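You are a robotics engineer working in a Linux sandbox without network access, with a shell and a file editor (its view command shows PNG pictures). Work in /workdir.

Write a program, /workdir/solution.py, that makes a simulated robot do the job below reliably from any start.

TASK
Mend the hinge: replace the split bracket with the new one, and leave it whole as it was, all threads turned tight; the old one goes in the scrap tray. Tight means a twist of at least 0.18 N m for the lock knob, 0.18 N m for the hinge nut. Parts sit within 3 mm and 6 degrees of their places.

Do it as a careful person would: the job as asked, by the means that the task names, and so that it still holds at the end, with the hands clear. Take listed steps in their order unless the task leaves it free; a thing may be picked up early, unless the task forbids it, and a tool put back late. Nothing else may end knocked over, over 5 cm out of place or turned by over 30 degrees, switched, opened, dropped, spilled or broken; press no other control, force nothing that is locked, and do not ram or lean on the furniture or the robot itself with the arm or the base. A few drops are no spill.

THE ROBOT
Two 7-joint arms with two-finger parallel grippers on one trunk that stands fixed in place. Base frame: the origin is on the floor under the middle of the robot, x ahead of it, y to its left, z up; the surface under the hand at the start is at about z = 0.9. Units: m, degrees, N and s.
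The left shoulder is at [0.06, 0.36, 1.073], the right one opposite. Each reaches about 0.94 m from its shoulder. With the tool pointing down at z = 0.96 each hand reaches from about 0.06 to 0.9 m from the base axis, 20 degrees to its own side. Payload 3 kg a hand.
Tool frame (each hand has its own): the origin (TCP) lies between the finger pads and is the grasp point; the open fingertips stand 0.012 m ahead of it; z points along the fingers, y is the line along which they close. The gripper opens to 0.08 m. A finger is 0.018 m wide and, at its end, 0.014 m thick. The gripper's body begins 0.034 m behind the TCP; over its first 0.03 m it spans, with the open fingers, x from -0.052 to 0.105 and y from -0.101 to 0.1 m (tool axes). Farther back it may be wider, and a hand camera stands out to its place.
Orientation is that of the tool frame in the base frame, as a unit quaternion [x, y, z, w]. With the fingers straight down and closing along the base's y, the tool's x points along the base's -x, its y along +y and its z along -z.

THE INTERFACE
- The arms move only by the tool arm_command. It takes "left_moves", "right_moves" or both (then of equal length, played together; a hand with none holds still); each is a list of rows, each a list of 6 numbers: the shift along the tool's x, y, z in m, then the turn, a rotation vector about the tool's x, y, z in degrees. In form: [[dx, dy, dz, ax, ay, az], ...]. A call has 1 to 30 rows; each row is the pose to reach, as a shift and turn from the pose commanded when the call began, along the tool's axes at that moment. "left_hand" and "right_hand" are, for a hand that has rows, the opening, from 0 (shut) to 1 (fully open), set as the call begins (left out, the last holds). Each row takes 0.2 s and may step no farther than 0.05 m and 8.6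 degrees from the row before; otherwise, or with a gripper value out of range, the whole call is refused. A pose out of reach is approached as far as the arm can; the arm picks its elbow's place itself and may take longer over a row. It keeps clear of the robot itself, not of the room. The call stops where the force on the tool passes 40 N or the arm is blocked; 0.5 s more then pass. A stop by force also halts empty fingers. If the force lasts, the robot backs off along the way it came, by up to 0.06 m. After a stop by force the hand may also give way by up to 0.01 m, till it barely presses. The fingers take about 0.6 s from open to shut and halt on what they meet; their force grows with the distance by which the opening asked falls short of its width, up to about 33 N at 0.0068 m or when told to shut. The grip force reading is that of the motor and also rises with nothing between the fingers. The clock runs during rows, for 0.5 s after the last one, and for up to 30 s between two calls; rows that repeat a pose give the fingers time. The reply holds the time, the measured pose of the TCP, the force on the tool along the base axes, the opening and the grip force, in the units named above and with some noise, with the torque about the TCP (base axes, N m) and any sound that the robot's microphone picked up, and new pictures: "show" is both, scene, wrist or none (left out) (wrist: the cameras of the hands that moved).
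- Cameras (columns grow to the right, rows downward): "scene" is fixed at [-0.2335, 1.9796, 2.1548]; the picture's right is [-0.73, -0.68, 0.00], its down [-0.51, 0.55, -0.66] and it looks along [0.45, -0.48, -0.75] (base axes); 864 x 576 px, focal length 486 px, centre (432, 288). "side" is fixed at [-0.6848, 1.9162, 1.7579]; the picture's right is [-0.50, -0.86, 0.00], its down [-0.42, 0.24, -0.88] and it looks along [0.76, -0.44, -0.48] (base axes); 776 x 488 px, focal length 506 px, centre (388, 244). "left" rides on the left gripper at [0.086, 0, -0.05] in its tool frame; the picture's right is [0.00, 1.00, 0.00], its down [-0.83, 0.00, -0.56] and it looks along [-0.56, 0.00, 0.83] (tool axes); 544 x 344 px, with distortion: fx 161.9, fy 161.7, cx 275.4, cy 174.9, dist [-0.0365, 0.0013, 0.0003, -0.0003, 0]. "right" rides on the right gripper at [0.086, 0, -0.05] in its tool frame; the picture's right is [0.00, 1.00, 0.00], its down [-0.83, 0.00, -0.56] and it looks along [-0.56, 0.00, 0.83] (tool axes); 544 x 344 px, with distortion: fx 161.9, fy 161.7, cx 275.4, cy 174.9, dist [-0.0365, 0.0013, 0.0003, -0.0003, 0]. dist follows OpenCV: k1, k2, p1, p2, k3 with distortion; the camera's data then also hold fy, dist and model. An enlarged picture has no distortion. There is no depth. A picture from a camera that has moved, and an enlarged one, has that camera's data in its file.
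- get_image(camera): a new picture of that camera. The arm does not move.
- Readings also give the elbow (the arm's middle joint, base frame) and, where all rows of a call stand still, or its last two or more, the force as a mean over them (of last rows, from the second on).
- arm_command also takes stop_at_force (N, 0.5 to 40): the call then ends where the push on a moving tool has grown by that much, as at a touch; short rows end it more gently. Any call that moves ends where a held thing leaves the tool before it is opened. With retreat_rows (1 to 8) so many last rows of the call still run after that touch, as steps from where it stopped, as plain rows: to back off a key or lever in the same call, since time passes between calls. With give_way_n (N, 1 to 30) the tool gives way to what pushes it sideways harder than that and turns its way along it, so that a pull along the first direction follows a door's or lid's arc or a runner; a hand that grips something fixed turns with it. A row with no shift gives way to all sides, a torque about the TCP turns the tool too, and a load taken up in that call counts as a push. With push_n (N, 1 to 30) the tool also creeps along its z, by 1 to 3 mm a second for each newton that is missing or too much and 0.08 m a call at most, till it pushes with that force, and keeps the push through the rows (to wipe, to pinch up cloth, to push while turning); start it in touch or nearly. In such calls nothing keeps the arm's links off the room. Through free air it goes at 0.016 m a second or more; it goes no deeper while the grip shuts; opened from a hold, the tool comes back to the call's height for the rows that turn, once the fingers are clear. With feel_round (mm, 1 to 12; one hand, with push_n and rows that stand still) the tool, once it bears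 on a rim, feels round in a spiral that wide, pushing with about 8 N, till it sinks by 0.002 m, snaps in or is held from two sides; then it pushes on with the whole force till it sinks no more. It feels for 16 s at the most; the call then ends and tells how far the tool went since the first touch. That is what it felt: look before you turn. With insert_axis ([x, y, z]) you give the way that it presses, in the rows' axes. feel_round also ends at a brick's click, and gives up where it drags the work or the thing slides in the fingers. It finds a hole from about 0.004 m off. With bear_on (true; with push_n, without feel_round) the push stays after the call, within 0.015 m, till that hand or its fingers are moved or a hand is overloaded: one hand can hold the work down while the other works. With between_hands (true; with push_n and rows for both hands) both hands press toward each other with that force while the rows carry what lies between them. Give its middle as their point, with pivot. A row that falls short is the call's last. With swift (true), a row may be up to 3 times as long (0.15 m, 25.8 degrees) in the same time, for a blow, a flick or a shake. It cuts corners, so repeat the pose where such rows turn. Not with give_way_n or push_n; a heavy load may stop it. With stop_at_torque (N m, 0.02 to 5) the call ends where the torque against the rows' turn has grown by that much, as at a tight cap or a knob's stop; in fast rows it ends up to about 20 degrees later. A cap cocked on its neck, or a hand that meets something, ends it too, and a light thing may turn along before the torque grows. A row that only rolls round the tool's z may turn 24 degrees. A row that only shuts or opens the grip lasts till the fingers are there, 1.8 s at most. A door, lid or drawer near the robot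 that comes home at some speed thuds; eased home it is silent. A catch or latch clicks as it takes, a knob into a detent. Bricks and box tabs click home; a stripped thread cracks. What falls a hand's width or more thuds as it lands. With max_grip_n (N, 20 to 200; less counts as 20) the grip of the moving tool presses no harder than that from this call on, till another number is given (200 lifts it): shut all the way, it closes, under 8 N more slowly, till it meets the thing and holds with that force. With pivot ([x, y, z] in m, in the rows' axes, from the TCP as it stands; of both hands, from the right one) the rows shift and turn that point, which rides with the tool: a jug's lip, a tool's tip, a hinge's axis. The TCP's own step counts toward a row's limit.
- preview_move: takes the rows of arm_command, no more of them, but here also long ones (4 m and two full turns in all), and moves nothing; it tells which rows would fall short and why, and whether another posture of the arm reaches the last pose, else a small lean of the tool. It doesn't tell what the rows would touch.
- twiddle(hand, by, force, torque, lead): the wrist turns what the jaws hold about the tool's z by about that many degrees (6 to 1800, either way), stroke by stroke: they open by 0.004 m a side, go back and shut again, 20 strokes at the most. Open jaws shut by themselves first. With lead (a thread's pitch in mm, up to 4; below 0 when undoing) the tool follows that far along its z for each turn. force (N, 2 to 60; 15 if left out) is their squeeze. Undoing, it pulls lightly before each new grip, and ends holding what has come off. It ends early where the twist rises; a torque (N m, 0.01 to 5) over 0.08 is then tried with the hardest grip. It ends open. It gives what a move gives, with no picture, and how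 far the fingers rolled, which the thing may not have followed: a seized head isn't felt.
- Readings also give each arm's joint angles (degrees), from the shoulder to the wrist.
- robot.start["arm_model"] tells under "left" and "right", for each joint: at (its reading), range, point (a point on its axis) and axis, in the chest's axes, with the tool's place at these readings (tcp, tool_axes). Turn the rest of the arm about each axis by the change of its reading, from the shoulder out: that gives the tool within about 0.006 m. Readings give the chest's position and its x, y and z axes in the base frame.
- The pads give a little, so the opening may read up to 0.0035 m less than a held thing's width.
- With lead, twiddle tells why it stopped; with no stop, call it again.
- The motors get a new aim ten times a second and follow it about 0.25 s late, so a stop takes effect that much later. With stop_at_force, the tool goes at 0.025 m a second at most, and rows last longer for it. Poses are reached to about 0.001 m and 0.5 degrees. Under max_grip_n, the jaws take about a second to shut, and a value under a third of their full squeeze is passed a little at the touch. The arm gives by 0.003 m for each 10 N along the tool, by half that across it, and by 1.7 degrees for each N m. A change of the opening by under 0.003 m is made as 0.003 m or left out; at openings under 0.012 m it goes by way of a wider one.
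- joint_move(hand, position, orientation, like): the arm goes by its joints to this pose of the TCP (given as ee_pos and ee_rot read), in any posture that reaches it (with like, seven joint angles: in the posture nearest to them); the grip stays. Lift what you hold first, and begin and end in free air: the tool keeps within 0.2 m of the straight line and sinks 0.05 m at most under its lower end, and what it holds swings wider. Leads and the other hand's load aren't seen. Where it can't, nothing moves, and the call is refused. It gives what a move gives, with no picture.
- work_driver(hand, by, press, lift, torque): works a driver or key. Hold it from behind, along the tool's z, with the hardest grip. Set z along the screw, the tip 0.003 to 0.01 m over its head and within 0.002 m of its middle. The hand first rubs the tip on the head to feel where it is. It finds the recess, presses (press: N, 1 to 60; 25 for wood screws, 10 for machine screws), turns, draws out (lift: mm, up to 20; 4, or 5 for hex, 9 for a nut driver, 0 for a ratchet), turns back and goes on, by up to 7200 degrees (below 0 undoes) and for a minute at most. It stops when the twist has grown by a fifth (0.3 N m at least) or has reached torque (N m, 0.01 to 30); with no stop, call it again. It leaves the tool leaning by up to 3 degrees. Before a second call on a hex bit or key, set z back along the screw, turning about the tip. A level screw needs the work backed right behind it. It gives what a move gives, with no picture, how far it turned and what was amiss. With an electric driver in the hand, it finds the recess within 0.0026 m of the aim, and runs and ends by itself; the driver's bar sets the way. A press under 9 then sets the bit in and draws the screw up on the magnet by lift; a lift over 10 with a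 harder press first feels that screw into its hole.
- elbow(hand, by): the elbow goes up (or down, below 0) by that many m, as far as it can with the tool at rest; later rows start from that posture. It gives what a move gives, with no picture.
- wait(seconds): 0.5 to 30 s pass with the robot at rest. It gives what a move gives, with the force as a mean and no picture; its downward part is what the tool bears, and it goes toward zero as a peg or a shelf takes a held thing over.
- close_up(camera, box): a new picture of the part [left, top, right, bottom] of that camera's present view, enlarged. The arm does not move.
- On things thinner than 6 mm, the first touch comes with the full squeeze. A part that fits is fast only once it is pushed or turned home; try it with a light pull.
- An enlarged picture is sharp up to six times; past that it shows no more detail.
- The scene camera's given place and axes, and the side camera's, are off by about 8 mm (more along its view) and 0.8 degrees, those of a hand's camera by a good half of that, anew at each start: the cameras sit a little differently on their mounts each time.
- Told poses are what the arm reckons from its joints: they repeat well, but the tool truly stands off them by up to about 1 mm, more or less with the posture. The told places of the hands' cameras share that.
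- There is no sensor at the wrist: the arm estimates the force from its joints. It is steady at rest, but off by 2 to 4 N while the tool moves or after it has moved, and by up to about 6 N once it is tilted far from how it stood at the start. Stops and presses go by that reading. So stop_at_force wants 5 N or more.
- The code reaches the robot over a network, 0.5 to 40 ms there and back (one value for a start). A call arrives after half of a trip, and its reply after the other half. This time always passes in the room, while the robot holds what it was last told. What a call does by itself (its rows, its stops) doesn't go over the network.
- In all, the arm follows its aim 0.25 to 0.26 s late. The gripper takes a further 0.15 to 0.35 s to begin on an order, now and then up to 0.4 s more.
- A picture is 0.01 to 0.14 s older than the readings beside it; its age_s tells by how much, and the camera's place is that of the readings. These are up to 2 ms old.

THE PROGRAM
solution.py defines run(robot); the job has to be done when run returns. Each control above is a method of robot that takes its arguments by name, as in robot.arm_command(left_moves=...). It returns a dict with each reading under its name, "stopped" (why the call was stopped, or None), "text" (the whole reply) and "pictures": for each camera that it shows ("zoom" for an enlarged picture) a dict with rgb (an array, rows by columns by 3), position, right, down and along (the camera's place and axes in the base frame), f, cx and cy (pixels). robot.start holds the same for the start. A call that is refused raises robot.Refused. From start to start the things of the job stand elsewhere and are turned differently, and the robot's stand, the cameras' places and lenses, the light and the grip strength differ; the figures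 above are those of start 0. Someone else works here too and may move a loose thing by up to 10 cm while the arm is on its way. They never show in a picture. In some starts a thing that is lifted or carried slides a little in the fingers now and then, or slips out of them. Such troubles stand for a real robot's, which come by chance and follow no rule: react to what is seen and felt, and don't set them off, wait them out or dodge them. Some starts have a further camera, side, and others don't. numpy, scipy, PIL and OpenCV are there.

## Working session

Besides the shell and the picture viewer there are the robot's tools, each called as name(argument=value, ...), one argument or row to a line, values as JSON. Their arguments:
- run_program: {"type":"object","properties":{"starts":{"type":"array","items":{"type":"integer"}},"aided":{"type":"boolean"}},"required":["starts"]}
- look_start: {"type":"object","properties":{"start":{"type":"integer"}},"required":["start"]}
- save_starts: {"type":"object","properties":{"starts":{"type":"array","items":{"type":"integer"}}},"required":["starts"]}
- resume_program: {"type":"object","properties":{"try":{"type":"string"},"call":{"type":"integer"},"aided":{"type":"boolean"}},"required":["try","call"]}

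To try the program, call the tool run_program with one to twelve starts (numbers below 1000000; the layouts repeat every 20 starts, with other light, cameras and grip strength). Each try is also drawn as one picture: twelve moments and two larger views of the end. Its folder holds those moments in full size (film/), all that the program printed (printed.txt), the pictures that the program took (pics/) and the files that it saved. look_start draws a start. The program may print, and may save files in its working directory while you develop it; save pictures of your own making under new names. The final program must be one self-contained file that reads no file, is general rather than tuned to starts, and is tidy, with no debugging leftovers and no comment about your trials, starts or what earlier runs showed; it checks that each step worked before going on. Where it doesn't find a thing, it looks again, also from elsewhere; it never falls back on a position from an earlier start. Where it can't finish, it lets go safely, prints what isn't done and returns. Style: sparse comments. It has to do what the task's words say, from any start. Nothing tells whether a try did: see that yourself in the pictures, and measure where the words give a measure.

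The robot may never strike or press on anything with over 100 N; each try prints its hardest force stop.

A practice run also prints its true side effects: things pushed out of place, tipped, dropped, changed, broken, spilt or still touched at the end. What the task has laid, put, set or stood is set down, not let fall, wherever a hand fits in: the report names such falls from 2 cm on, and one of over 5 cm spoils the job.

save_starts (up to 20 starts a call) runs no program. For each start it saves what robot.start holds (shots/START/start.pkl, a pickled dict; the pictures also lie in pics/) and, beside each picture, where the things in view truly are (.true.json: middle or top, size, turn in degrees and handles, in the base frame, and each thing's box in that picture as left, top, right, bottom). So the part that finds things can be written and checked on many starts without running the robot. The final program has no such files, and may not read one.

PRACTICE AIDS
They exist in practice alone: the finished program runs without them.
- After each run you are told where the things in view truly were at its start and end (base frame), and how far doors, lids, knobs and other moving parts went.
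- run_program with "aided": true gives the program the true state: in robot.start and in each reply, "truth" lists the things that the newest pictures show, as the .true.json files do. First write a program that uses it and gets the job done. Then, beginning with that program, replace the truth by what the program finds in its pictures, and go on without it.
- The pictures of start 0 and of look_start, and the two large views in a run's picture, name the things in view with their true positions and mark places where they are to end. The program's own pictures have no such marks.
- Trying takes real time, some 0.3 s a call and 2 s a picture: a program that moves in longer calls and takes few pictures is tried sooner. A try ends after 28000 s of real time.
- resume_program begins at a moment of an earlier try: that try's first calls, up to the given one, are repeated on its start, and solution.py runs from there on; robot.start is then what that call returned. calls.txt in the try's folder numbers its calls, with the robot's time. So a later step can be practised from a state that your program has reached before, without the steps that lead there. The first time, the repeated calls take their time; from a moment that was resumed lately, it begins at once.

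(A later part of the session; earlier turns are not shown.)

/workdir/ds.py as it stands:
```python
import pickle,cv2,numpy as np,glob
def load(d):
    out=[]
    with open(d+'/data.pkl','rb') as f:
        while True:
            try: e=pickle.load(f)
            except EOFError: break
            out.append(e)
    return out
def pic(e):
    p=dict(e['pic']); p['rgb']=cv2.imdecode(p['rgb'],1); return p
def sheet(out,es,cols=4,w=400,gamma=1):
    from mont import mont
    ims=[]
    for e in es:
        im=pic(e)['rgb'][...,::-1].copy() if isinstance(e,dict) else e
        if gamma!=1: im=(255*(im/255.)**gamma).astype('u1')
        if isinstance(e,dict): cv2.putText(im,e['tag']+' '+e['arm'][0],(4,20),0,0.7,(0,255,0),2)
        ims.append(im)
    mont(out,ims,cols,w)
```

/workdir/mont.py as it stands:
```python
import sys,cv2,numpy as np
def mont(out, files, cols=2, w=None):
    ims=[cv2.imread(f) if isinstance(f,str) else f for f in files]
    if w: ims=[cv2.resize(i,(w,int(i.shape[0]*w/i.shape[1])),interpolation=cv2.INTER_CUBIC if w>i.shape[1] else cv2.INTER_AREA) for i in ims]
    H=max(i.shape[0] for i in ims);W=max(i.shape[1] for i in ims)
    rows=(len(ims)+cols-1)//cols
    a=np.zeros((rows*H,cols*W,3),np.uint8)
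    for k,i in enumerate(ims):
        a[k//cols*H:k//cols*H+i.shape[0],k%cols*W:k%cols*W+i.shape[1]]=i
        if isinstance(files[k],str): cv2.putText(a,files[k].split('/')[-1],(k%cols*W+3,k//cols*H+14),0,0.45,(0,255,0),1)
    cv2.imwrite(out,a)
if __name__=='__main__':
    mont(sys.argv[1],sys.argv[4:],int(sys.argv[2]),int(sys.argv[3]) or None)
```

```bash
cd /workdir; cat > t.py <<'E'
import ds,sys
D=ds.load('runs/007_start9')
print(len(D)); print([ (i,e['tag'],e['arm'][0]) for i,e in enumerate(D)])
ds.sheet('v/a.png',[e for e in D if e['tag'].startswith('look')][:16],4,480)
E
python3 t.py; tail -12 runs/007_start5/log.txt | cut -c1-260; echo; tail -14 runs/007_start1/log.txt | cut -c1-260; echo; grep -B2 -A3 STOP runs/007_start3/log.txt | head -20 | cut -c1-420
```

```text
121
[(0, 'calib', 'r'), (1, 'calib', 'r'), (2, 'calib', 'r'), (3, 'calib', 'r'), (4, 'calib', 'r'), (5, 'calib', 'r'), (6, 'calib', 'l'), (7, 'calib', 'l'), (8, 'calib', 'l'), (9, 'calib', 'l'), (10, 'calib', 'l'), (11, 'calib', 'l'), (12, 'survey', 'l'), (13, 'survey', 'l'), (14, 'look nutB', 'l'), (15, 'pre nutB', 'l'), (16, 'lift nutB', 'l'), (17, 'over nutB', 'l'), (18, 'after nutB', 'l'), (19, 'look nutA', 'l'), (20, 'pre nutA', 'l'), (21, 'lift nutA', 'l'), (22, 'over nutA', 'l'), (23, 'after nutA', 'l'), (24, 'look knob', 'r'), (25, 'pre knob', 'r'), (26, 'lift knob', 'r'), (27, 'over knob', 'r'), (28, 'after knob', 'r'), (29, 'studs cheek', 'r'), (30, 'wide studs cheek', 'r'), (31, 'look cheek', 'l'), (32, 'pre cheek', 'l'), (33, 'grip cheek', 'l'), (34, 'lift cheek', 'l'), (35, 'over cheek', 'l'), (36, 'after cheek', 'l'), (37, 'studs spacer', 'l'), (38, 'wide studs spacer', 'l'), (39, 'look spacer', 'l'), (40, 'pre spacer', 'l'), (41, 'grip spacer', 'l'), (42, 'lift spacer', 'l'), (43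, 'over spacer', 'l'), (44, 'after spacer', 'l'), (45, 'look handle', 'r'), (46, 'pre handle', 'r'), (47, 'grip handle', 'r'), (48, 'lift handle', 'r'), (49, 'over handle', 'r'), (50, 'after handle', 'r'), (51, 'studs ring', 'r'), (52, 'wide studs ring', 'r'), (53, 'look ring', 'r'), (54, 'pre ring', 'r'), (55, 'grip ring', 'r'), (56, 'lift ring', 'r'), (57, 'over ring', 'r'), (58, 'after ring', 'r'), (59, 'studs old', 'r'), (60, 'wide studs old', 'r'), (61, 'tray', 'r'), (62, 'tray', 'r'), (63, 'look old', 'r'), (64, 'pre old', 'r'), (65, 'grip old', 'r'), (66, 'lift old', 'r'), (67, 'over old', 'r'), (68, 'after old', 'r'), (69, 'studs bare', 'r'), (70, 'wide studs bare', 'r'), (71, 'look new', 'l'), (72, 'pre new', 'l'), (73, 'grip new', 'l'), (74, 'lift new', 'l'), (75, 'over new', 'l'), (76, 'after new', 'l'), (77, 'look spacer', 'l'), (78, 'pre spacer', 'l'), (79, 'grip spacer', 'l'), (80, 'lift spacer', 'l'), (81, 'over spacer', 'l'), (82, 'after spacer', 'l'), (83, 'look ring', 'r'), (84, 'pre ring', 'r'), (85, 'grip ring', 'r'), (86, 'lift ring', 'r'), (87, 'over ring', 'r'), (88, 'after ring', 'r'), (89, 'look handle', 'r'), (90, 'pre handle', 'r'), (91, 'grip handle', 'r'), (92, 'lift handle', 'r'), (93, 'over handle', 'r'), (94, 'after handle', 'r'), (95, 'look cheek', 'l'), (96, 'pre cheek', 'l'), (97, 'grip cheek', 'l'), (98, 'lift cheek', 'l'), (99, 'over cheek', 'l'), (100, 'after cheek', 'l'), (101, 'look knob', 'r'), (102, 'pre knob', 'r'), (103, 'grip knob', 'r'), (104, 'lift knob', 'r'), (105, 'over knob', 'r'), (106, 'after knob', 'r'), (107, 'look nutA', 'l'), (108, 'pre nutA', 'l'), (109, 'grip nutA', 'l'), (110, 'lift nutA', 'l'), (111, 'over nutA', 'l'), (112, 'after nutA', 'l'), (113, 'look nutB', 'l'), (114, 'pre nutB', 'l'), (115, 'grip nutB',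 'l'), (116, 'lift nutB', 'l'), (117, 'over nutB', 'l'), (118, 'after nutB', 'l'), (119, 'studs end', 'l'), (120, 'wide studs end', 'l')]
1134    truth new [0.681, -0.117, 0.914] 83.0 0 [0.9, 0.928]
1136 r STOP t 442.1 p [0.682, -0.1103, 0.9504] yaw -97.0 F [1.6, -1.0, 2.2] M -0.02 w 0.0498 0.0 j [23.2, 96.9, 118.4] ["stopped in row 1 (right hand): the force on the tool changed by as much as was asked; the commanded pose now lies on the row's line, as far
1136 r at new t 442.1 p [0.682, -0.1103, 0.9504] yaw -97.0 F [1.6, -1.0, 2.2] M -0.02 w 0.0498 0.0 j [23.2, 96.9, 118.4] ["stopped in row 1 (right hand): the force on the tool changed by as much as was asked; the commanded pose now lies on the row's line, as f
1138 r grip new t 443.7 p [0.6817, -0.1103, 0.9508] yaw -97.0 F [0.9, -1.0, 1.5] M -0.02 w 0.0 27.1 j [23.1, 97.4, 118.3] 
1140    truth new [0.681, -0.117, 0.914] 83.0 0 [0.9, 0.928]
1140    in hand new grip [0. 0. 0.] -0.03014669127000502 0.0
1141 r lifted new t 444.6 p [0.6823, -0.1099, 0.9632] yaw -97.0 F [0.9, -0.9, 1.4] M -0.12 w 0.0 26.9 j [23.1, 96.7, 118.3] 
1142    truth new [0.681, -0.117, 0.914] 83.0 0 [0.9, 0.928]
1142    in hand new lift [ 0.0005 -0.0005 -0.0124] -0.03014669127000502 0.0
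1152 r over new t 451.8 p [0.6051, -0.0198, 1.0534] yaw 90.0 F [0.5, 0.1, 0.7] M -0.06 w 0.0 26.9 j [11.1, 98.0, -53.0] 
1153    truth new [0.681, -0.117, 0.914] 83.0 0 [0.9, 0.928]
1153    in hand new over [ 0.049  -0.0849 -0.0902] 173.0 0.0

1305    truth ring [0.568, -0.232, 0.904] -180.0 0 [0.9, 0.908]
1311 r STOP t 497.5 p [0.5704, -0.2322, 0.9416] yaw -0.5 F [1.0, 0.9, 7.2] M 0.01 w 0.0537 0.1 j [-98.7, 130.4, -0.1] ['stops so far: 1, the hardest at 45 N', 'stopped in row 2 (right hand): the force on the tool passed its limit at 45 N (the readings are from
1314    truth ring [0.568, -0.232, 0.904] -180.0 0 [0.9, 0.908]
1316 r STOP t 499.3 p [0.572, -0.2327, 0.9409] yaw 0.0 F [-1.5, -1.6, 9.7] M 0.01 w 0.0541 0.7 j [-98.6, 130.1, -0.7] ['stops so far: 1, the hardest at 45 N', "stopped in row 1 (right hand): the force on the tool changed by as much as was asked; the commanded 
1316 r at ring t 499.3 p [0.572, -0.2327, 0.9409] yaw 0.0 F [-1.5, -1.6, 9.7] M 0.01 w 0.0541 0.7 j [-98.6, 130.1, -0.7] ['stops so far: 1, the hardest at 45 N', "stopped in row 1 (right hand): the force on the tool changed by as much as was asked; the command
1320 r grip ring t 500.6 p [0.5721, -0.2338, 0.9419] yaw 0.0 F [-1.6, -2.8, 11.3] M -0.03 w 0.0 25.1 j [-98.6, 130.2, -0.9] ['stops so far: 1, the hardest at 45 N']
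1320    truth ring [0.568, -0.215, 0.904] -180.0 0 [0.9, 0.908]
1320    in hand ring grip [0.    0.017 0.   ] -0.008592648332864883 0.0
1323 r lifted ring t 501.6 p [0.5683, -0.2325, 0.9424] yaw 0.0 F [1.4, -2.7, 5.8] M -0.03 w 0.0 24.8 j [-98.9, 130.9, -2.0] ['stops so far: 1, the hardest at 45 N']
1324    truth ring [0.568, -0.215, 0.904] 180.0 0 [0.9, 0.908]
1324    in hand ring lift [ 0.0038 -0.0013 -0.0005] -2.842170943040401e-14 0.0
1337 r over ring t 508.6 p [0.623, -0.0402, 1.0315] yaw 90.0 F [-2.4, -1.1, 0.3] M -0.12 w 0.0 24.9 j [-109.2, 97.6, -73.8] ['stops so far: 1, the hardest at 45 N']
1338    truth ring [0.568, -0.215, 0.904] 180.0 0 [0.9, 0.908]
1338    in hand ring over [-0.1745  0.0375 -0.0891] -89.99999999999999 0.0

 336    truth nutB [0.371, 0.13, 0.92] -21.0 0 [0.912, 0.928]
 336    in hand nutB over [ 0.0008 -0.      0.0003] -0.6427151804348057 0.0246
 347 l STOP t 113.3 p [0.3696, 0.1303, 0.9173] yaw 0.1 F [0.4, 0.3, 1.4] M -0.01 w 0.0246 39.6 j [28.9, 158.4, 34.5] ["stopped in row 2 (left hand): the force on the tool changed by as much as was asked; the commanded pose now lies on the row's line, as far along as the tool got"]
 347 l down nutB t 113.3 p [0.3696, 0.1303, 0.9173] yaw 0.1 F [0.4, 0.3, 1.4] M -0.01 w 0.0246 39.6 j [28.9, 158.4, 34.5] ["stopped in row 2 (left hand): the force on the tool changed by as much as was asked; the commanded pose now lies on the row's line, as far along as the tool got"]
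 347    short by -0.0007000000000000339
 349 l open nutB t 114.4 p [0.3696, 0.1303, 0.9173] yaw 0.1 F [0.3, 0.1, 1.4] M -0.03 w 0.0348 0.1 j [28.9, 158.4, 34.5] 
--
 495 l undo 5 rise 0.0007 t 166.3 p [0.4544, 0.0685, 1.0002] yaw 62.5 F [2.5, 4.2, -2.9] M 0.01 w 0.0246 40.0 j [26.8, 135.1, 98.1] 
 515 l undo 6 rise 0.0010 t 173.6 p [0.4541, 0.0682, 1.0012] yaw 62.5 F [-0.4, 2.4, -4.3] M -0.08 w 0.025 39.6 j [22.1, 135.0, 98.1] 
 538 l STOP t 181.2 p [0.4545, 0.0683, 1.0031] yaw 60.5 F [0.7, 0.6, -1.0] M 0.07 w 0.0244 40.0 j [19.1, 134.9, 95.6] ['stops so far: 1, the hardest at 40 N', 'stopped in row 13 (left hand): the force on the tool passed its limit at 40 N (the readings are from after the stop); the commanded pose is now the measured one']
 538 l undo 7 rise 0.0016 t 181.2 p [0.4545, 0.0683, 1.0031] yaw 60.5 F [0.7, 0.6, -1.0] M 0.07 w 0.0244 40.0 j [19.1, 134.9, 95.6] ['stops so far: 1, the hardest at 40 N', 'stopped in row 13 (left hand): the force on the tool passed its limit at 40 N (the readings are from after the stop); the commanded pose is now the measured one']
 541 l pull t 182.0 p [0.4545, 0.0684, 1.0059] yaw 60.5 F [0.9, 1.0, -2.0] M 0.02 w 0.0244 40.0 j [19.2, 134.7, 95.5] ['stops so far: 1, the hardest at 40 N']
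 545    truth nutA [0.455, 0.069, 1.016] 44.0 1 [1.008, 1.025]
--
 557    truth nutA [0.371, 0.07, 0.92] -16.0 2 [0.912, 0.929]
 557    in hand nutA over [ 0.0008 -0.0002  0.0002] 0.5129241756070542 0.0244
 567 l STOP t 193.2 p [0.37, 0.07, 0.9177] yaw -0.2 F [0.8, 0.5, -0.1] M -0.01 w 0.0244 39.7 j [27.2, 151.2, 40.8] ['stops so far: 1, the hardest at 40 N', "stopped in row 2 (left hand): the force on the tool changed by as much as was asked; the commanded pose now lies on the row's line, as far along as the tool got"]
 567 l down nutA t 193.2 p [0.37, 0.07, 0.9177] yaw -0.2 F [0.8, 0.5, -0.1] M -0.01 w 0.0244 39.7 j [27.2, 151.2, 40.8] ['stops so far: 1, the hardest at 40 N', "stopped in row 2 (left hand): the force on the tool changed by as much as was asked; the commanded pose now lies on the row's line, as far along as the tool got"]
 567    short by -0.000300000000000078
 569 l open nutA t 194.4 p [0.37, 0.07, 0.9177] yaw -0.2 F [0.8, 0.6, 0.0] M -0.02 w 0.0356 0.1 j [27.2, 151.2, 40.8] ['stops so far: 1, the hardest at 40 N']
```

View /workdir/v/a.png

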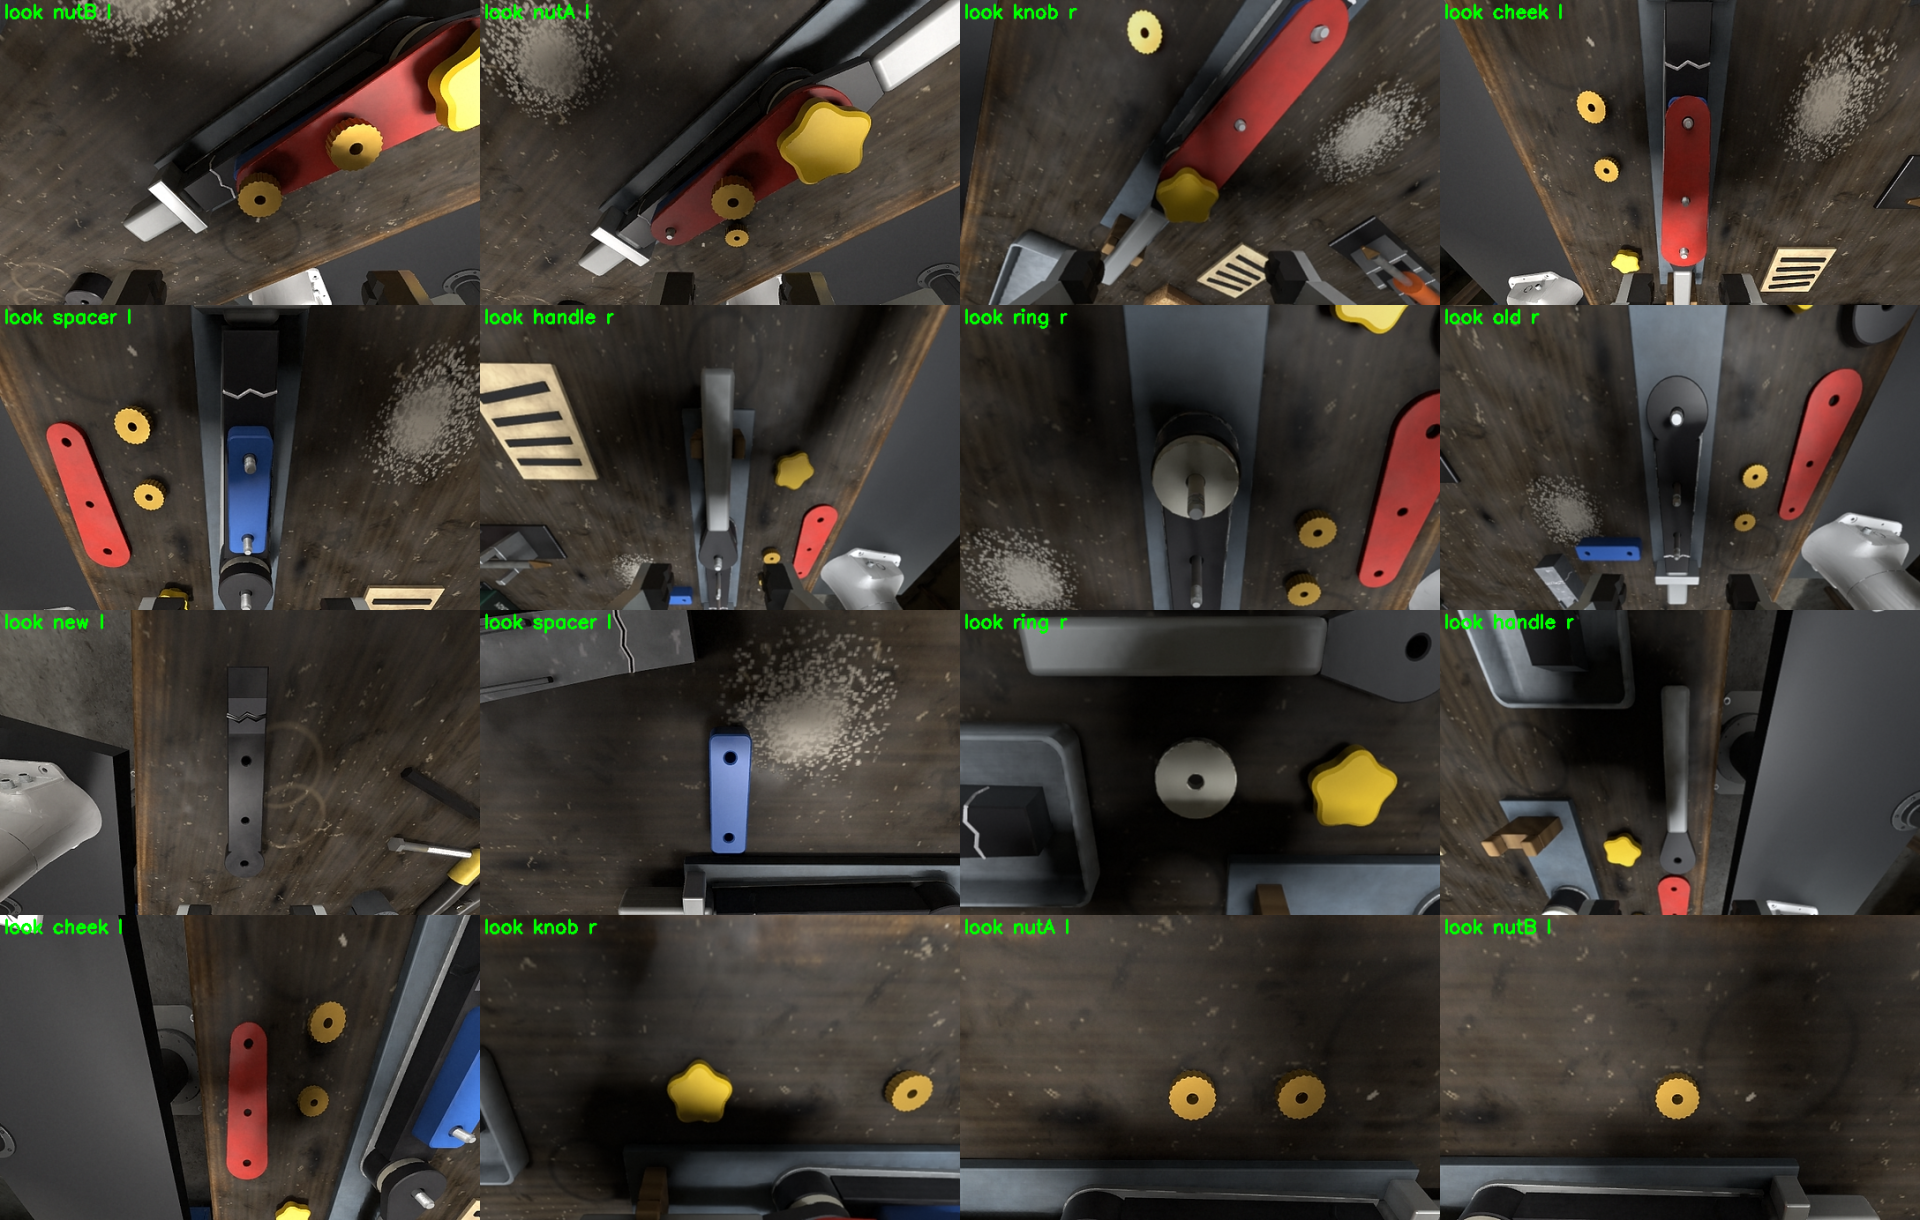

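```bash
cd /workdir; cat > t.py <<'E'
import ds,sys
D=ds.load('runs/007_start9')
ds.sheet('v/a.png',[D[i] for i in (75,81,87,93,99,105,111,69,59)],3,600,0.55)
E
python3 t.py; ls runs/007_start9 runs/007_start9/film start0/pics; python3 -c "
import cv2
a=cv2.imread('start0/pics/000_side.png'); print(a.shape)"
```

```text
runs/007_start9:
calls.txt
data.pkl
film
film.png
log.txt
pics
printed.txt
solution.py

runs/007_start9/film:
00_0s.png
01_36s.png
02_59s.png
03_103s.png
04_149s.png
05_191s.png
06_272s.png
07_336s.png
08_462s.png
09_634s.png
10_706s.png
11_794s.png

start0/pics:
000_left.json
000_left.png
000_right.json
000_right.png
000_scene.json
000_scene.png
000_side.json
000_side.png
(488, 776, 3)
```

View /workdir/v/a.png

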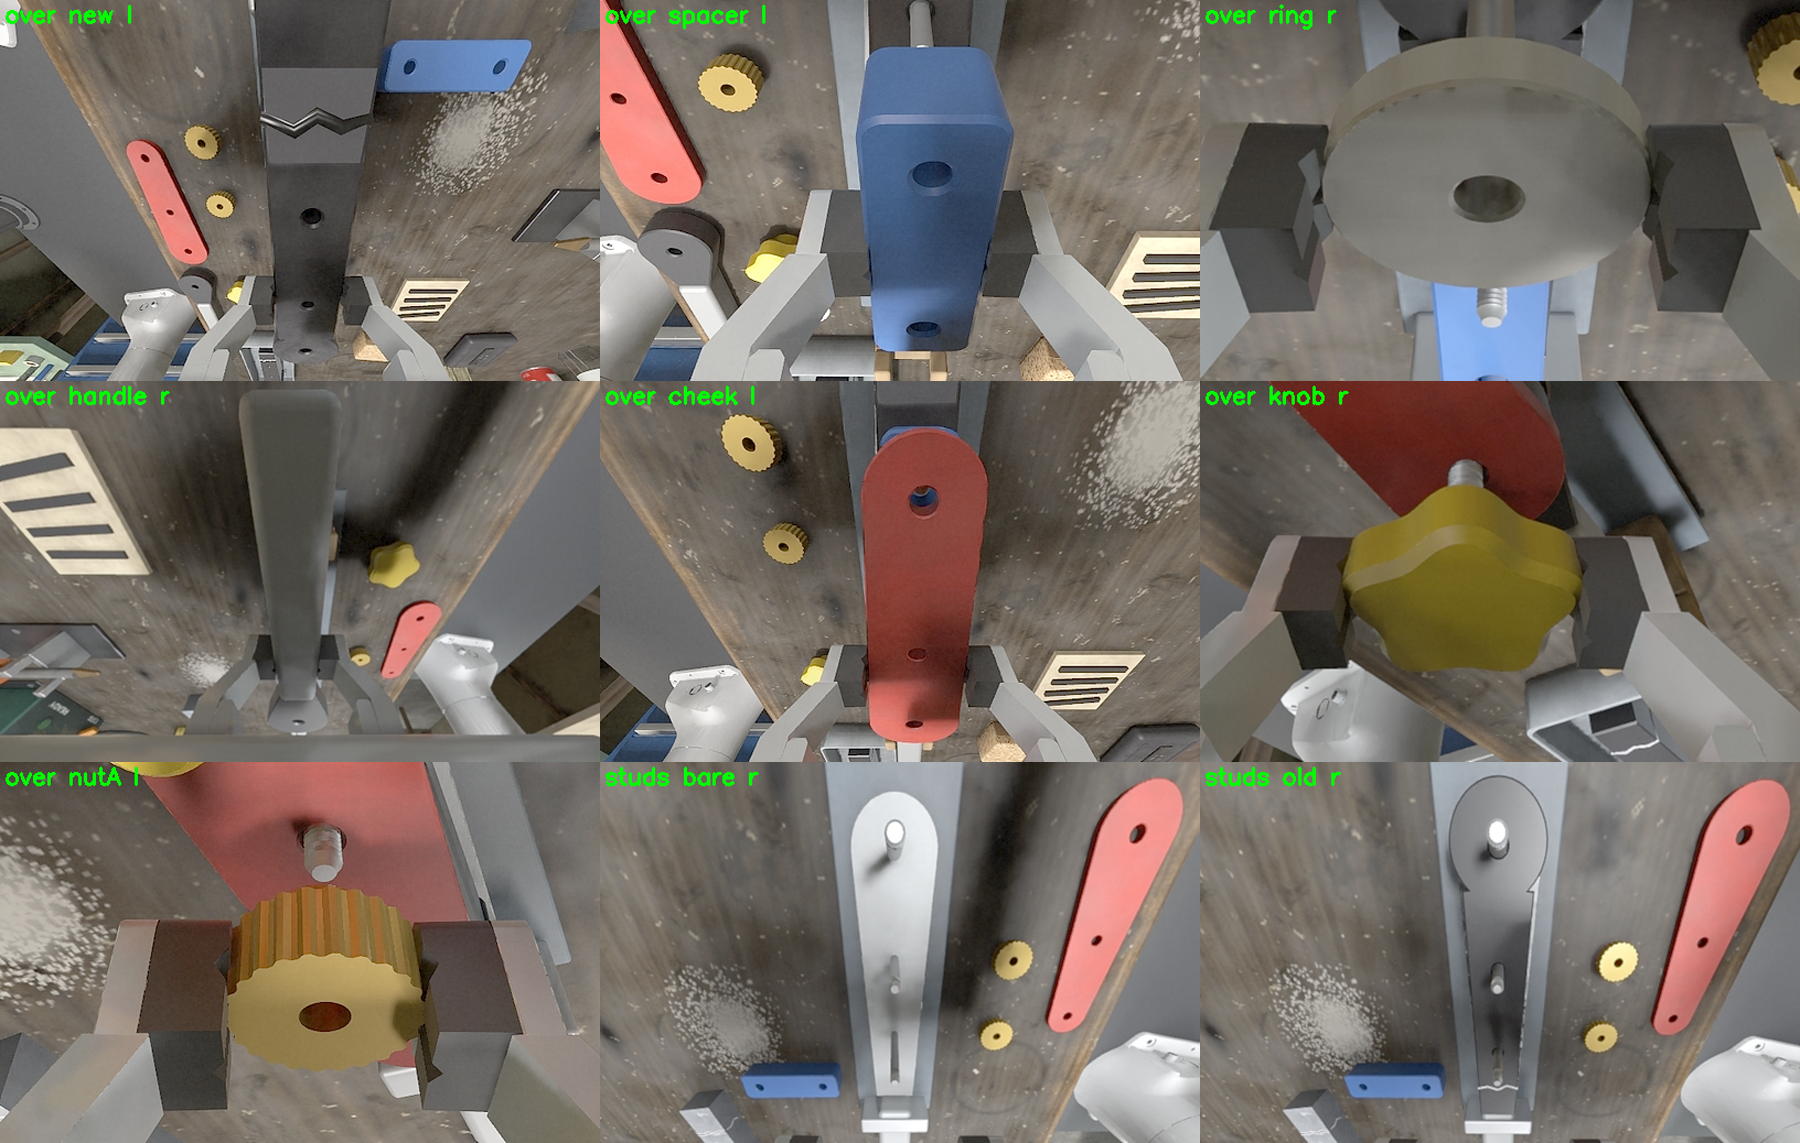

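```bash
cd /workdir; cat > t.py <<'E'
import ds,sys,numpy as np,glob,json,pickle
np.set_printoptions(precision=4,suppress=True)
D=ds.load('runs/007_start9')
for i in (0,12,15,75):
    e=D[i];p=e['pic']
    print({k:v for k,v in p.items() if k!='rgb'})
    print(e['R'].T@(np.array(p['position'])-e['p']), e['R'].T@np.array([p['right'],p['down'],p['along']]).T)
print(D[0]['truth'][:3])
for s in range(20):
    T={}
    for f in glob.glob(f'shots/{s}/pics/*.true.json'):
        for t in json.load(open(f))['things']: T[t['name']]=t
    K=np.array(T['spacer block']['centre'])-[0,0.087,0]
    b=T['bracket']
    d=pickle.load(open(f'shots/{s}/start.pkl','rb'))
    print(s,K[:2],'L %.2f R %.2f'%(np.hypot(K[0]-.06,K[1]-.36),np.hypot(K[0]-.06,K[1]+.36)),np.array(b['centre'][:2])-K[:2],b['yaw'],d['left_ee_pos'],d['right_ee_pos'],[round(d['pictures'][n]['f'],1) for n in ('left','right')])
E
python3 t.py; python3 - <<'E'
import cv2
from mont import mont
import glob
fs=sorted(glob.glob('/workdir/runs/007_start9/film/*.png'))
print(cv2.imread(fs[0]).shape)
mont('/workdir/v/a.png',[fs[i] for i in (2,6,7,9)],2,900)
E
```

```text
{'position': array([0.4143, 0.1189, 1.1346]), 'right': array([-0.0007,  1.    , -0.0009]), 'down': array([0.8276, 0.0011, 0.5614]), 'along': array([ 0.5614, -0.0003, -0.8276]), 'f': 369.8, 'cx': 282.5, 'cy': 307.0, 'age_s': 0.032}
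[ 0.0868  0.0005 -0.0505] [[ 0.0007 -0.8276 -0.5614]
 [ 1.      0.0011 -0.0003]
 [ 0.0009 -0.5614  0.8276]]
{'position': array([0.3186, 0.31  , 1.2   ]), 'right': array([-0.0022,  1.    ,  0.0006]), 'down': array([0.8268, 0.0015, 0.5625]), 'along': array([ 0.5625,  0.0017, -0.8268]), 'f': 161.9, 'cx': 275.4, 'cy': 174.9, 'fy': 161.7, 'dist': array([-0.0365,  0.0013,  0.0003, -0.0003,  0.    ]), 'model': 'radial', 'age_s': 0.035}
[ 0.0861  0.0005 -0.05  ] [[ 0.0002 -0.8279 -0.5608]
 [ 1.      0.001  -0.0011]
 [ 0.0014 -0.5608  0.8279]]
{'position': array([0.5271, 0.1287, 1.0688]), 'right': array([-0.5627, -0.8267,  0.006 ]), 'down': array([-0.6805,  0.4673,  0.5642]), 'along': array([-0.4693,  0.3134, -0.8256]), 'f': 659.0, 'cx': 273.5, 'cy': 44.5, 'age_s': 0.048}
[ 0.0859 -0.0005 -0.0505] [[ 0.001  -0.827  -0.5621]
 [ 1.      0.0002  0.0014]
 [-0.001  -0.562   0.8271]]
{'position': array([0.4548, 0.2166, 1.0744]), 'right': array([ 1.    ,  0.0004, -0.0043]), 'down': array([ 0.0028, -0.827 ,  0.5621]), 'along': array([-0.0033, -0.5621, -0.827 ]), 'f': 167.0, 'cx': 270.9, 'cy': 196.3, 'age_s': 0.036}
[ 0.0868 -0.0003 -0.0503] [[ 0.0004 -0.8262 -0.5633]
 [ 1.      0.0004  0.0002]
 [ 0.0001 -0.5633  0.8262]]
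[{'name': 'bracket', 'centre': [0.382, 0.547, 0.914], 'size': [0.202, 0.048, 0.028], 'yaw': -75.0, 'tilt': 0, 'foot_top_z': [0.9, 0.928]}, {'name': 'friction ring', 'centre': [0.455, 0.06, 0.952], 'size': [0.044, 0.044, 0.008], 'yaw': -90.0, 'tilt': 0, 'foot_top_z': [0.948, 0.956]}, {'name': 'spacer block', 'centre': [0.455, 0.147, 0.959], 'size': [0.086, 0.026, 0.022], 'yaw': -90.0, 'tilt': 0, 'foot_top_z': [0.948, 0.97]}]
0 [ 0.605 -0.04 ] L 0.68 R 0.63 [-0.062  0.351] -132.0 [0.4847, 0.175, 1.2058] [0.5725, -0.2445, 1.2252] [161.9, 161.9]
1 [ 0.605 -0.04 ] L 0.68 R 0.63 [-0.083  0.442] 26.0 [0.5386, 0.2719, 1.2073] [0.6267, -0.2672, 1.2587] [161.9, 161.9]
2 [ 0.605 -0.09 ] L 0.71 R 0.61 [-0.107  0.368] 100.0 [0.6221, 0.212, 1.1893] [0.485, -0.2675, 1.2632] [161.9, 161.9]
3 [0.455 0.01 ] L 0.53 R 0.54 [-0.095  0.38 ] 136.0 [0.4262, 0.306, 1.2786] [0.4926, -0.1566, 1.194] [161.9, 161.9]
4 [ 0.505 -0.04 ] L 0.60 R 0.55 [0.06  0.296] 103.0 [0.5943, 0.2033, 1.2358] [0.5356, -0.2131, 1.1801] [161.9, 161.9]
5 [ 0.605 -0.09 ] L 0.71 R 0.61 [ 0.076 -0.027] 83.0 [0.5158, 0.0784, 1.233] [0.542, -0.2989, 1.2553] [161.9, 161.9]
6 [ 0.555 -0.04 ] L 0.64 R 0.59 [0.017 0.329] -144.0 [0.5305, 0.278, 1.2214] [0.4801, -0.185, 1.1825] [161.9, 161.9]
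7 [0.505 0.01 ] L 0.57 R 0.58 [-0.106  0.328] -88.0 [0.5309, 0.3057, 1.1702] [0.6645, -0.1428, 1.1828] [161.9, 161.9]
8 [0.505 0.01 ] L 0.57 R 0.58 [-0.024  0.394] -33.0 [0.5617, 0.2674, 1.2191] [0.6107, -0.2228, 1.2614] [161.9, 161.9]
9 [0.455 0.06 ] L 0.50 R 0.58 [-0.073  0.487] -75.0 [0.4632, 0.3667, 1.171] [0.5746, -0.0398, 1.2266] [161.9, 161.9]
10 [ 0.555 -0.04 ] L 0.64 R 0.59 [-0.061  0.335] 45.0 [0.5055, 0.2237, 1.1989] [0.5527, -0.2426, 1.2307] [161.9, 161.9]
11 [0.505 0.01 ] L 0.57 R 0.58 [-0.027  0.459] -135.0 [0.4536, 0.2902, 1.175] [0.6346, -0.1692, 1.2379] [161.9, 161.9]
12 [0.605 0.06 ] L 0.62 R 0.69 [-0.035  0.415] 96.0 [0.4673, 0.2751, 1.2103] [0.574, -0.0863, 1.1787] [161.9, 161.9]
13 [ 0.655 -0.04 ] L 0.72 R 0.68 [-0.059  0.392] -66.0 [0.4961, 0.2613, 1.2722] [0.5597, -0.2845, 1.1774] [161.9, 161.9]
14 [0.655 0.06 ] L 0.67 R 0.73 [-0.086  0.408] 61.0 [0.4493, 0.257, 1.1902] [0.6049, -0.1015, 1.1792] [161.9, 161.9]
15 [ 0.655 -0.09 ] L 0.75 R 0.65 [-0.085  0.391] 40.0 [0.6286, 0.2042, 1.2222] [0.5314, -0.3168, 1.2238] [161.9, 161.9]
16 [0.455 0.06 ] L 0.50 R 0.58 [-0.113  0.387] -77.0 [0.5446, 0.3741, 1.2075] [0.5799, -0.0901, 1.1807] [161.9, 161.9]
17 [0.605 0.01 ] L 0.65 R 0.66 [-0.105  0.419] 65.0 [0.4722, 0.2621, 1.2542] [0.4968, -0.1554, 1.2669] [161.9, 161.9]
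18 [ 0.655 -0.04 ] L 0.72 R 0.68 [-0.12   0.263] -80.0 [0.5298, 0.2582, 1.1934] [0.5729, -0.2565, 1.2686] [161.9, 161.9]
19 [0.555 0.01 ] L 0.61 R 0.62 [-0.131  0.401] 84.0 [0.5832, 0.2623, 1.1693] [0.4679, -0.1302, 1.2288] [161.9, 161.9]
(400, 640, 3)
```

View /workdir/v/a.png

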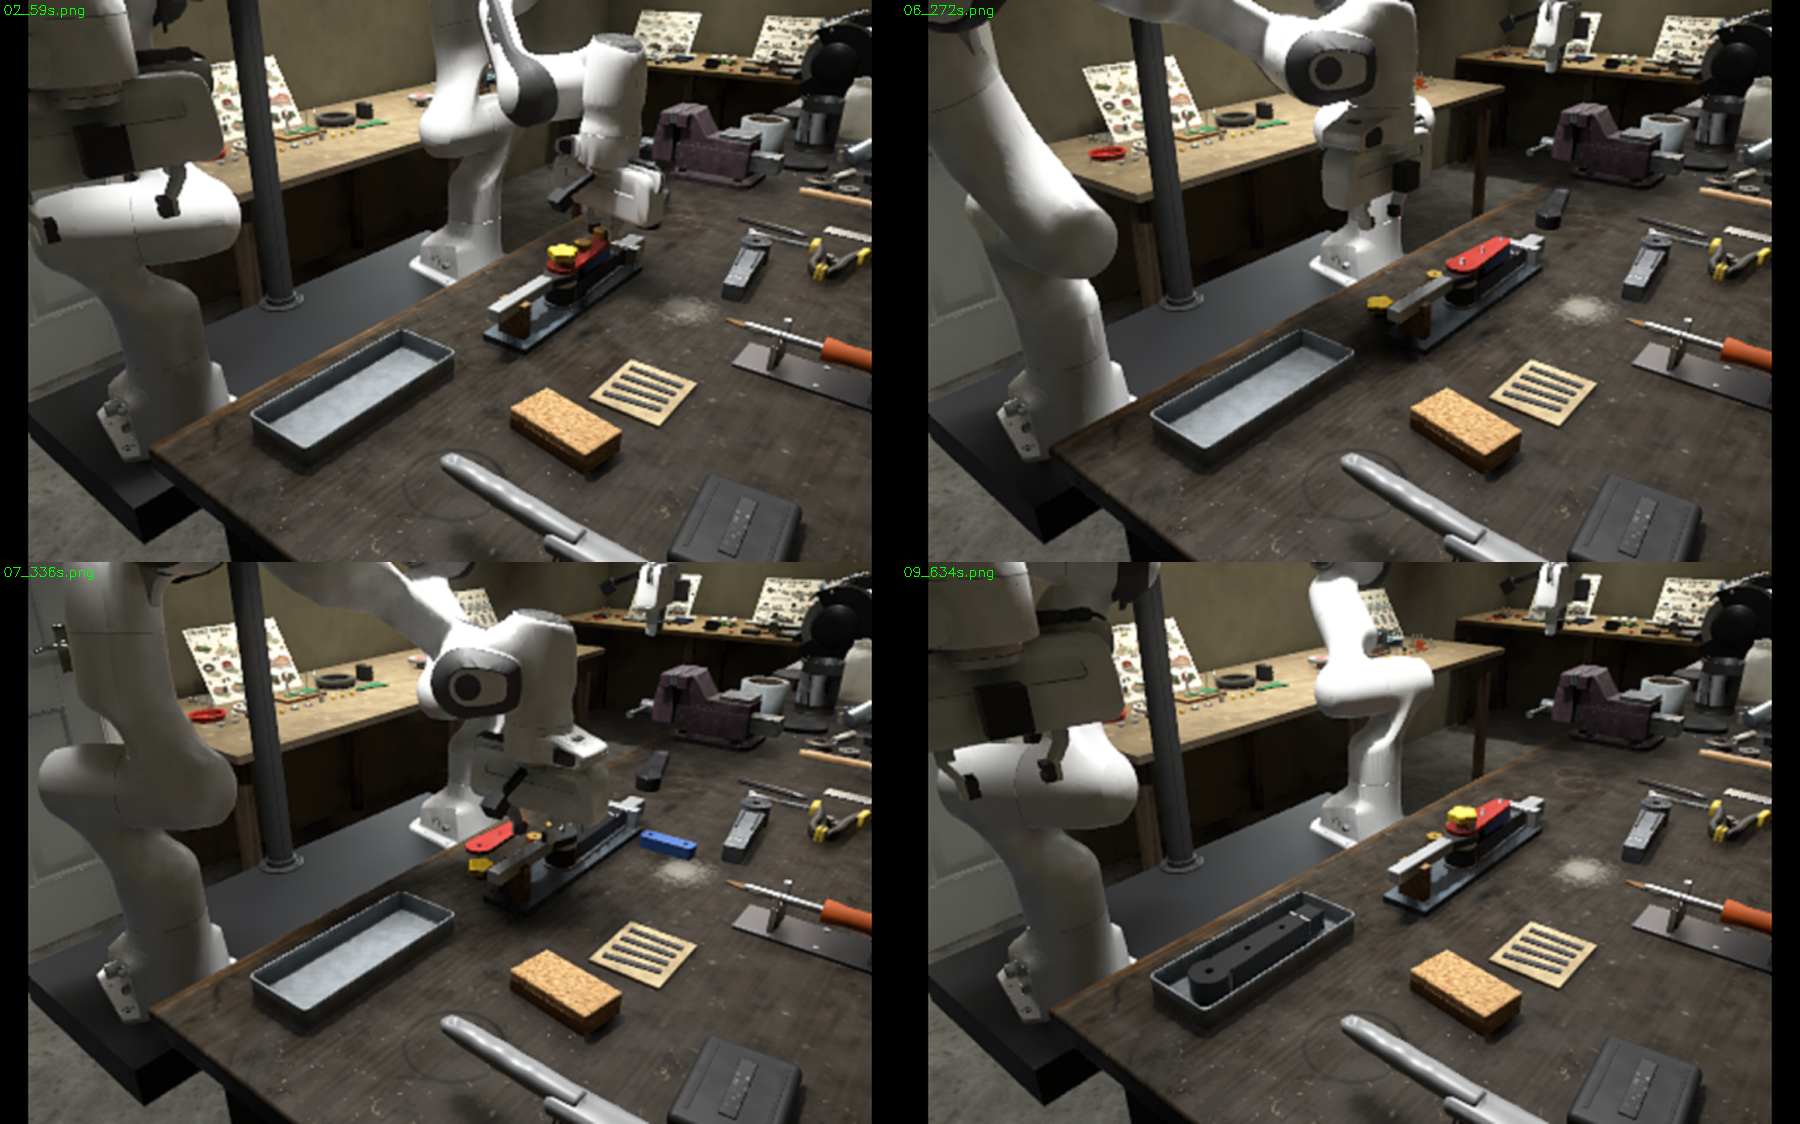

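```bash
cd /workdir; cat > vis.py <<'E'
import numpy as np, cv2
from scipy.spatial.transform import Rotation as Rot
from scipy.optimize import least_squares
def Rz(d): return Rot.from_euler('z', d, degrees=True).as_matrix()
def Ry(d): return Rot.from_euler('y', d, degrees=True).as_matrix()
def wrap(a): return (a + 180) % 360 - 180
CAM_P = np.array([0.086, 0, -0.05])
CAM_R = np.array([[0, 1, 0], [-0.8269, 0, -0.5623], [-0.5623, 0, 0.8269]]).T
def sample(img, uv):
    uv = uv.astype('f4')
    return cv2.remap(img, uv[..., 0], uv[..., 1], cv2.INTER_LINEAR)
class View:
    def __init__(s, pic, mount=np.zeros(6)):
        s.pic = pic
        s.rgb = pic['rgb'].astype('f4')
        s.p0 = np.array(pic['position']); s.R0 = Rot.from_matrix(np.array([pic['right'], pic['down'], pic['along']]).T).as_matrix()
        s.set(mount)
    def set(s, m):
        s.p = s.p0 + s.R0 @ m[:3]; s.R = s.R0 @ Rot.from_rotvec(m[3:]).as_matrix()
    def project(s, P):
        c = s.pic; q = (P - s.p) @ s.R
        z = np.maximum(q[..., 2], 1e-3); x, y = q[..., 0]/z, q[..., 1]/z
        if 'dist' in c:
            k1, k2, p1, p2, _ = c['dist']; r = np.minimum(x*x + y*y, 9); g = 1 + k1*r + k2*r*r
            x, y = x*g + 2*p1*x*y + p2*(r + 2*x*x), y*g + p1*(r + 2*y*y) + 2*p2*x*y
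        return np.stack([c['f']*x + c['cx'], c.get('fy', c['f'])*y + c['cy']], -1)
    def plan(s, pos, th, xr, yr, res):
        x, y = np.meshgrid(np.arange(xr[0], xr[1], res), np.arange(yr[0], yr[1], res))
        return sample(s.rgb, s.project(pos + np.stack([x, y, 0*x], -1) @ Rz(th).T))
E
cat > t.py <<'E'
import ds,numpy as np,cv2
from vis import *
from mont import mont
ims=[]
for st in (9,15,3):
    D=ds.load('runs/007_start%d'%st)
    sp=[t for t in D[0]['truth'] if t['name']=='spacer block'][0]['centre']; K=np.array([sp[0],sp[1]-.087,0])
    for e in D[:6]:
        v=View(ds.pic(e))
        im=v.plan(K+[0,0,.994],90,(-.04,.15),(-.035,.035),.0003)
        ims.append((255*(im/255)**.7).astype('u1')[...,::-1])
mont('v/a.png',[ims[i+6*j] for i in range(6) for j in range(3)],3)
E
python3 t.py
```

```text
(no output)
```

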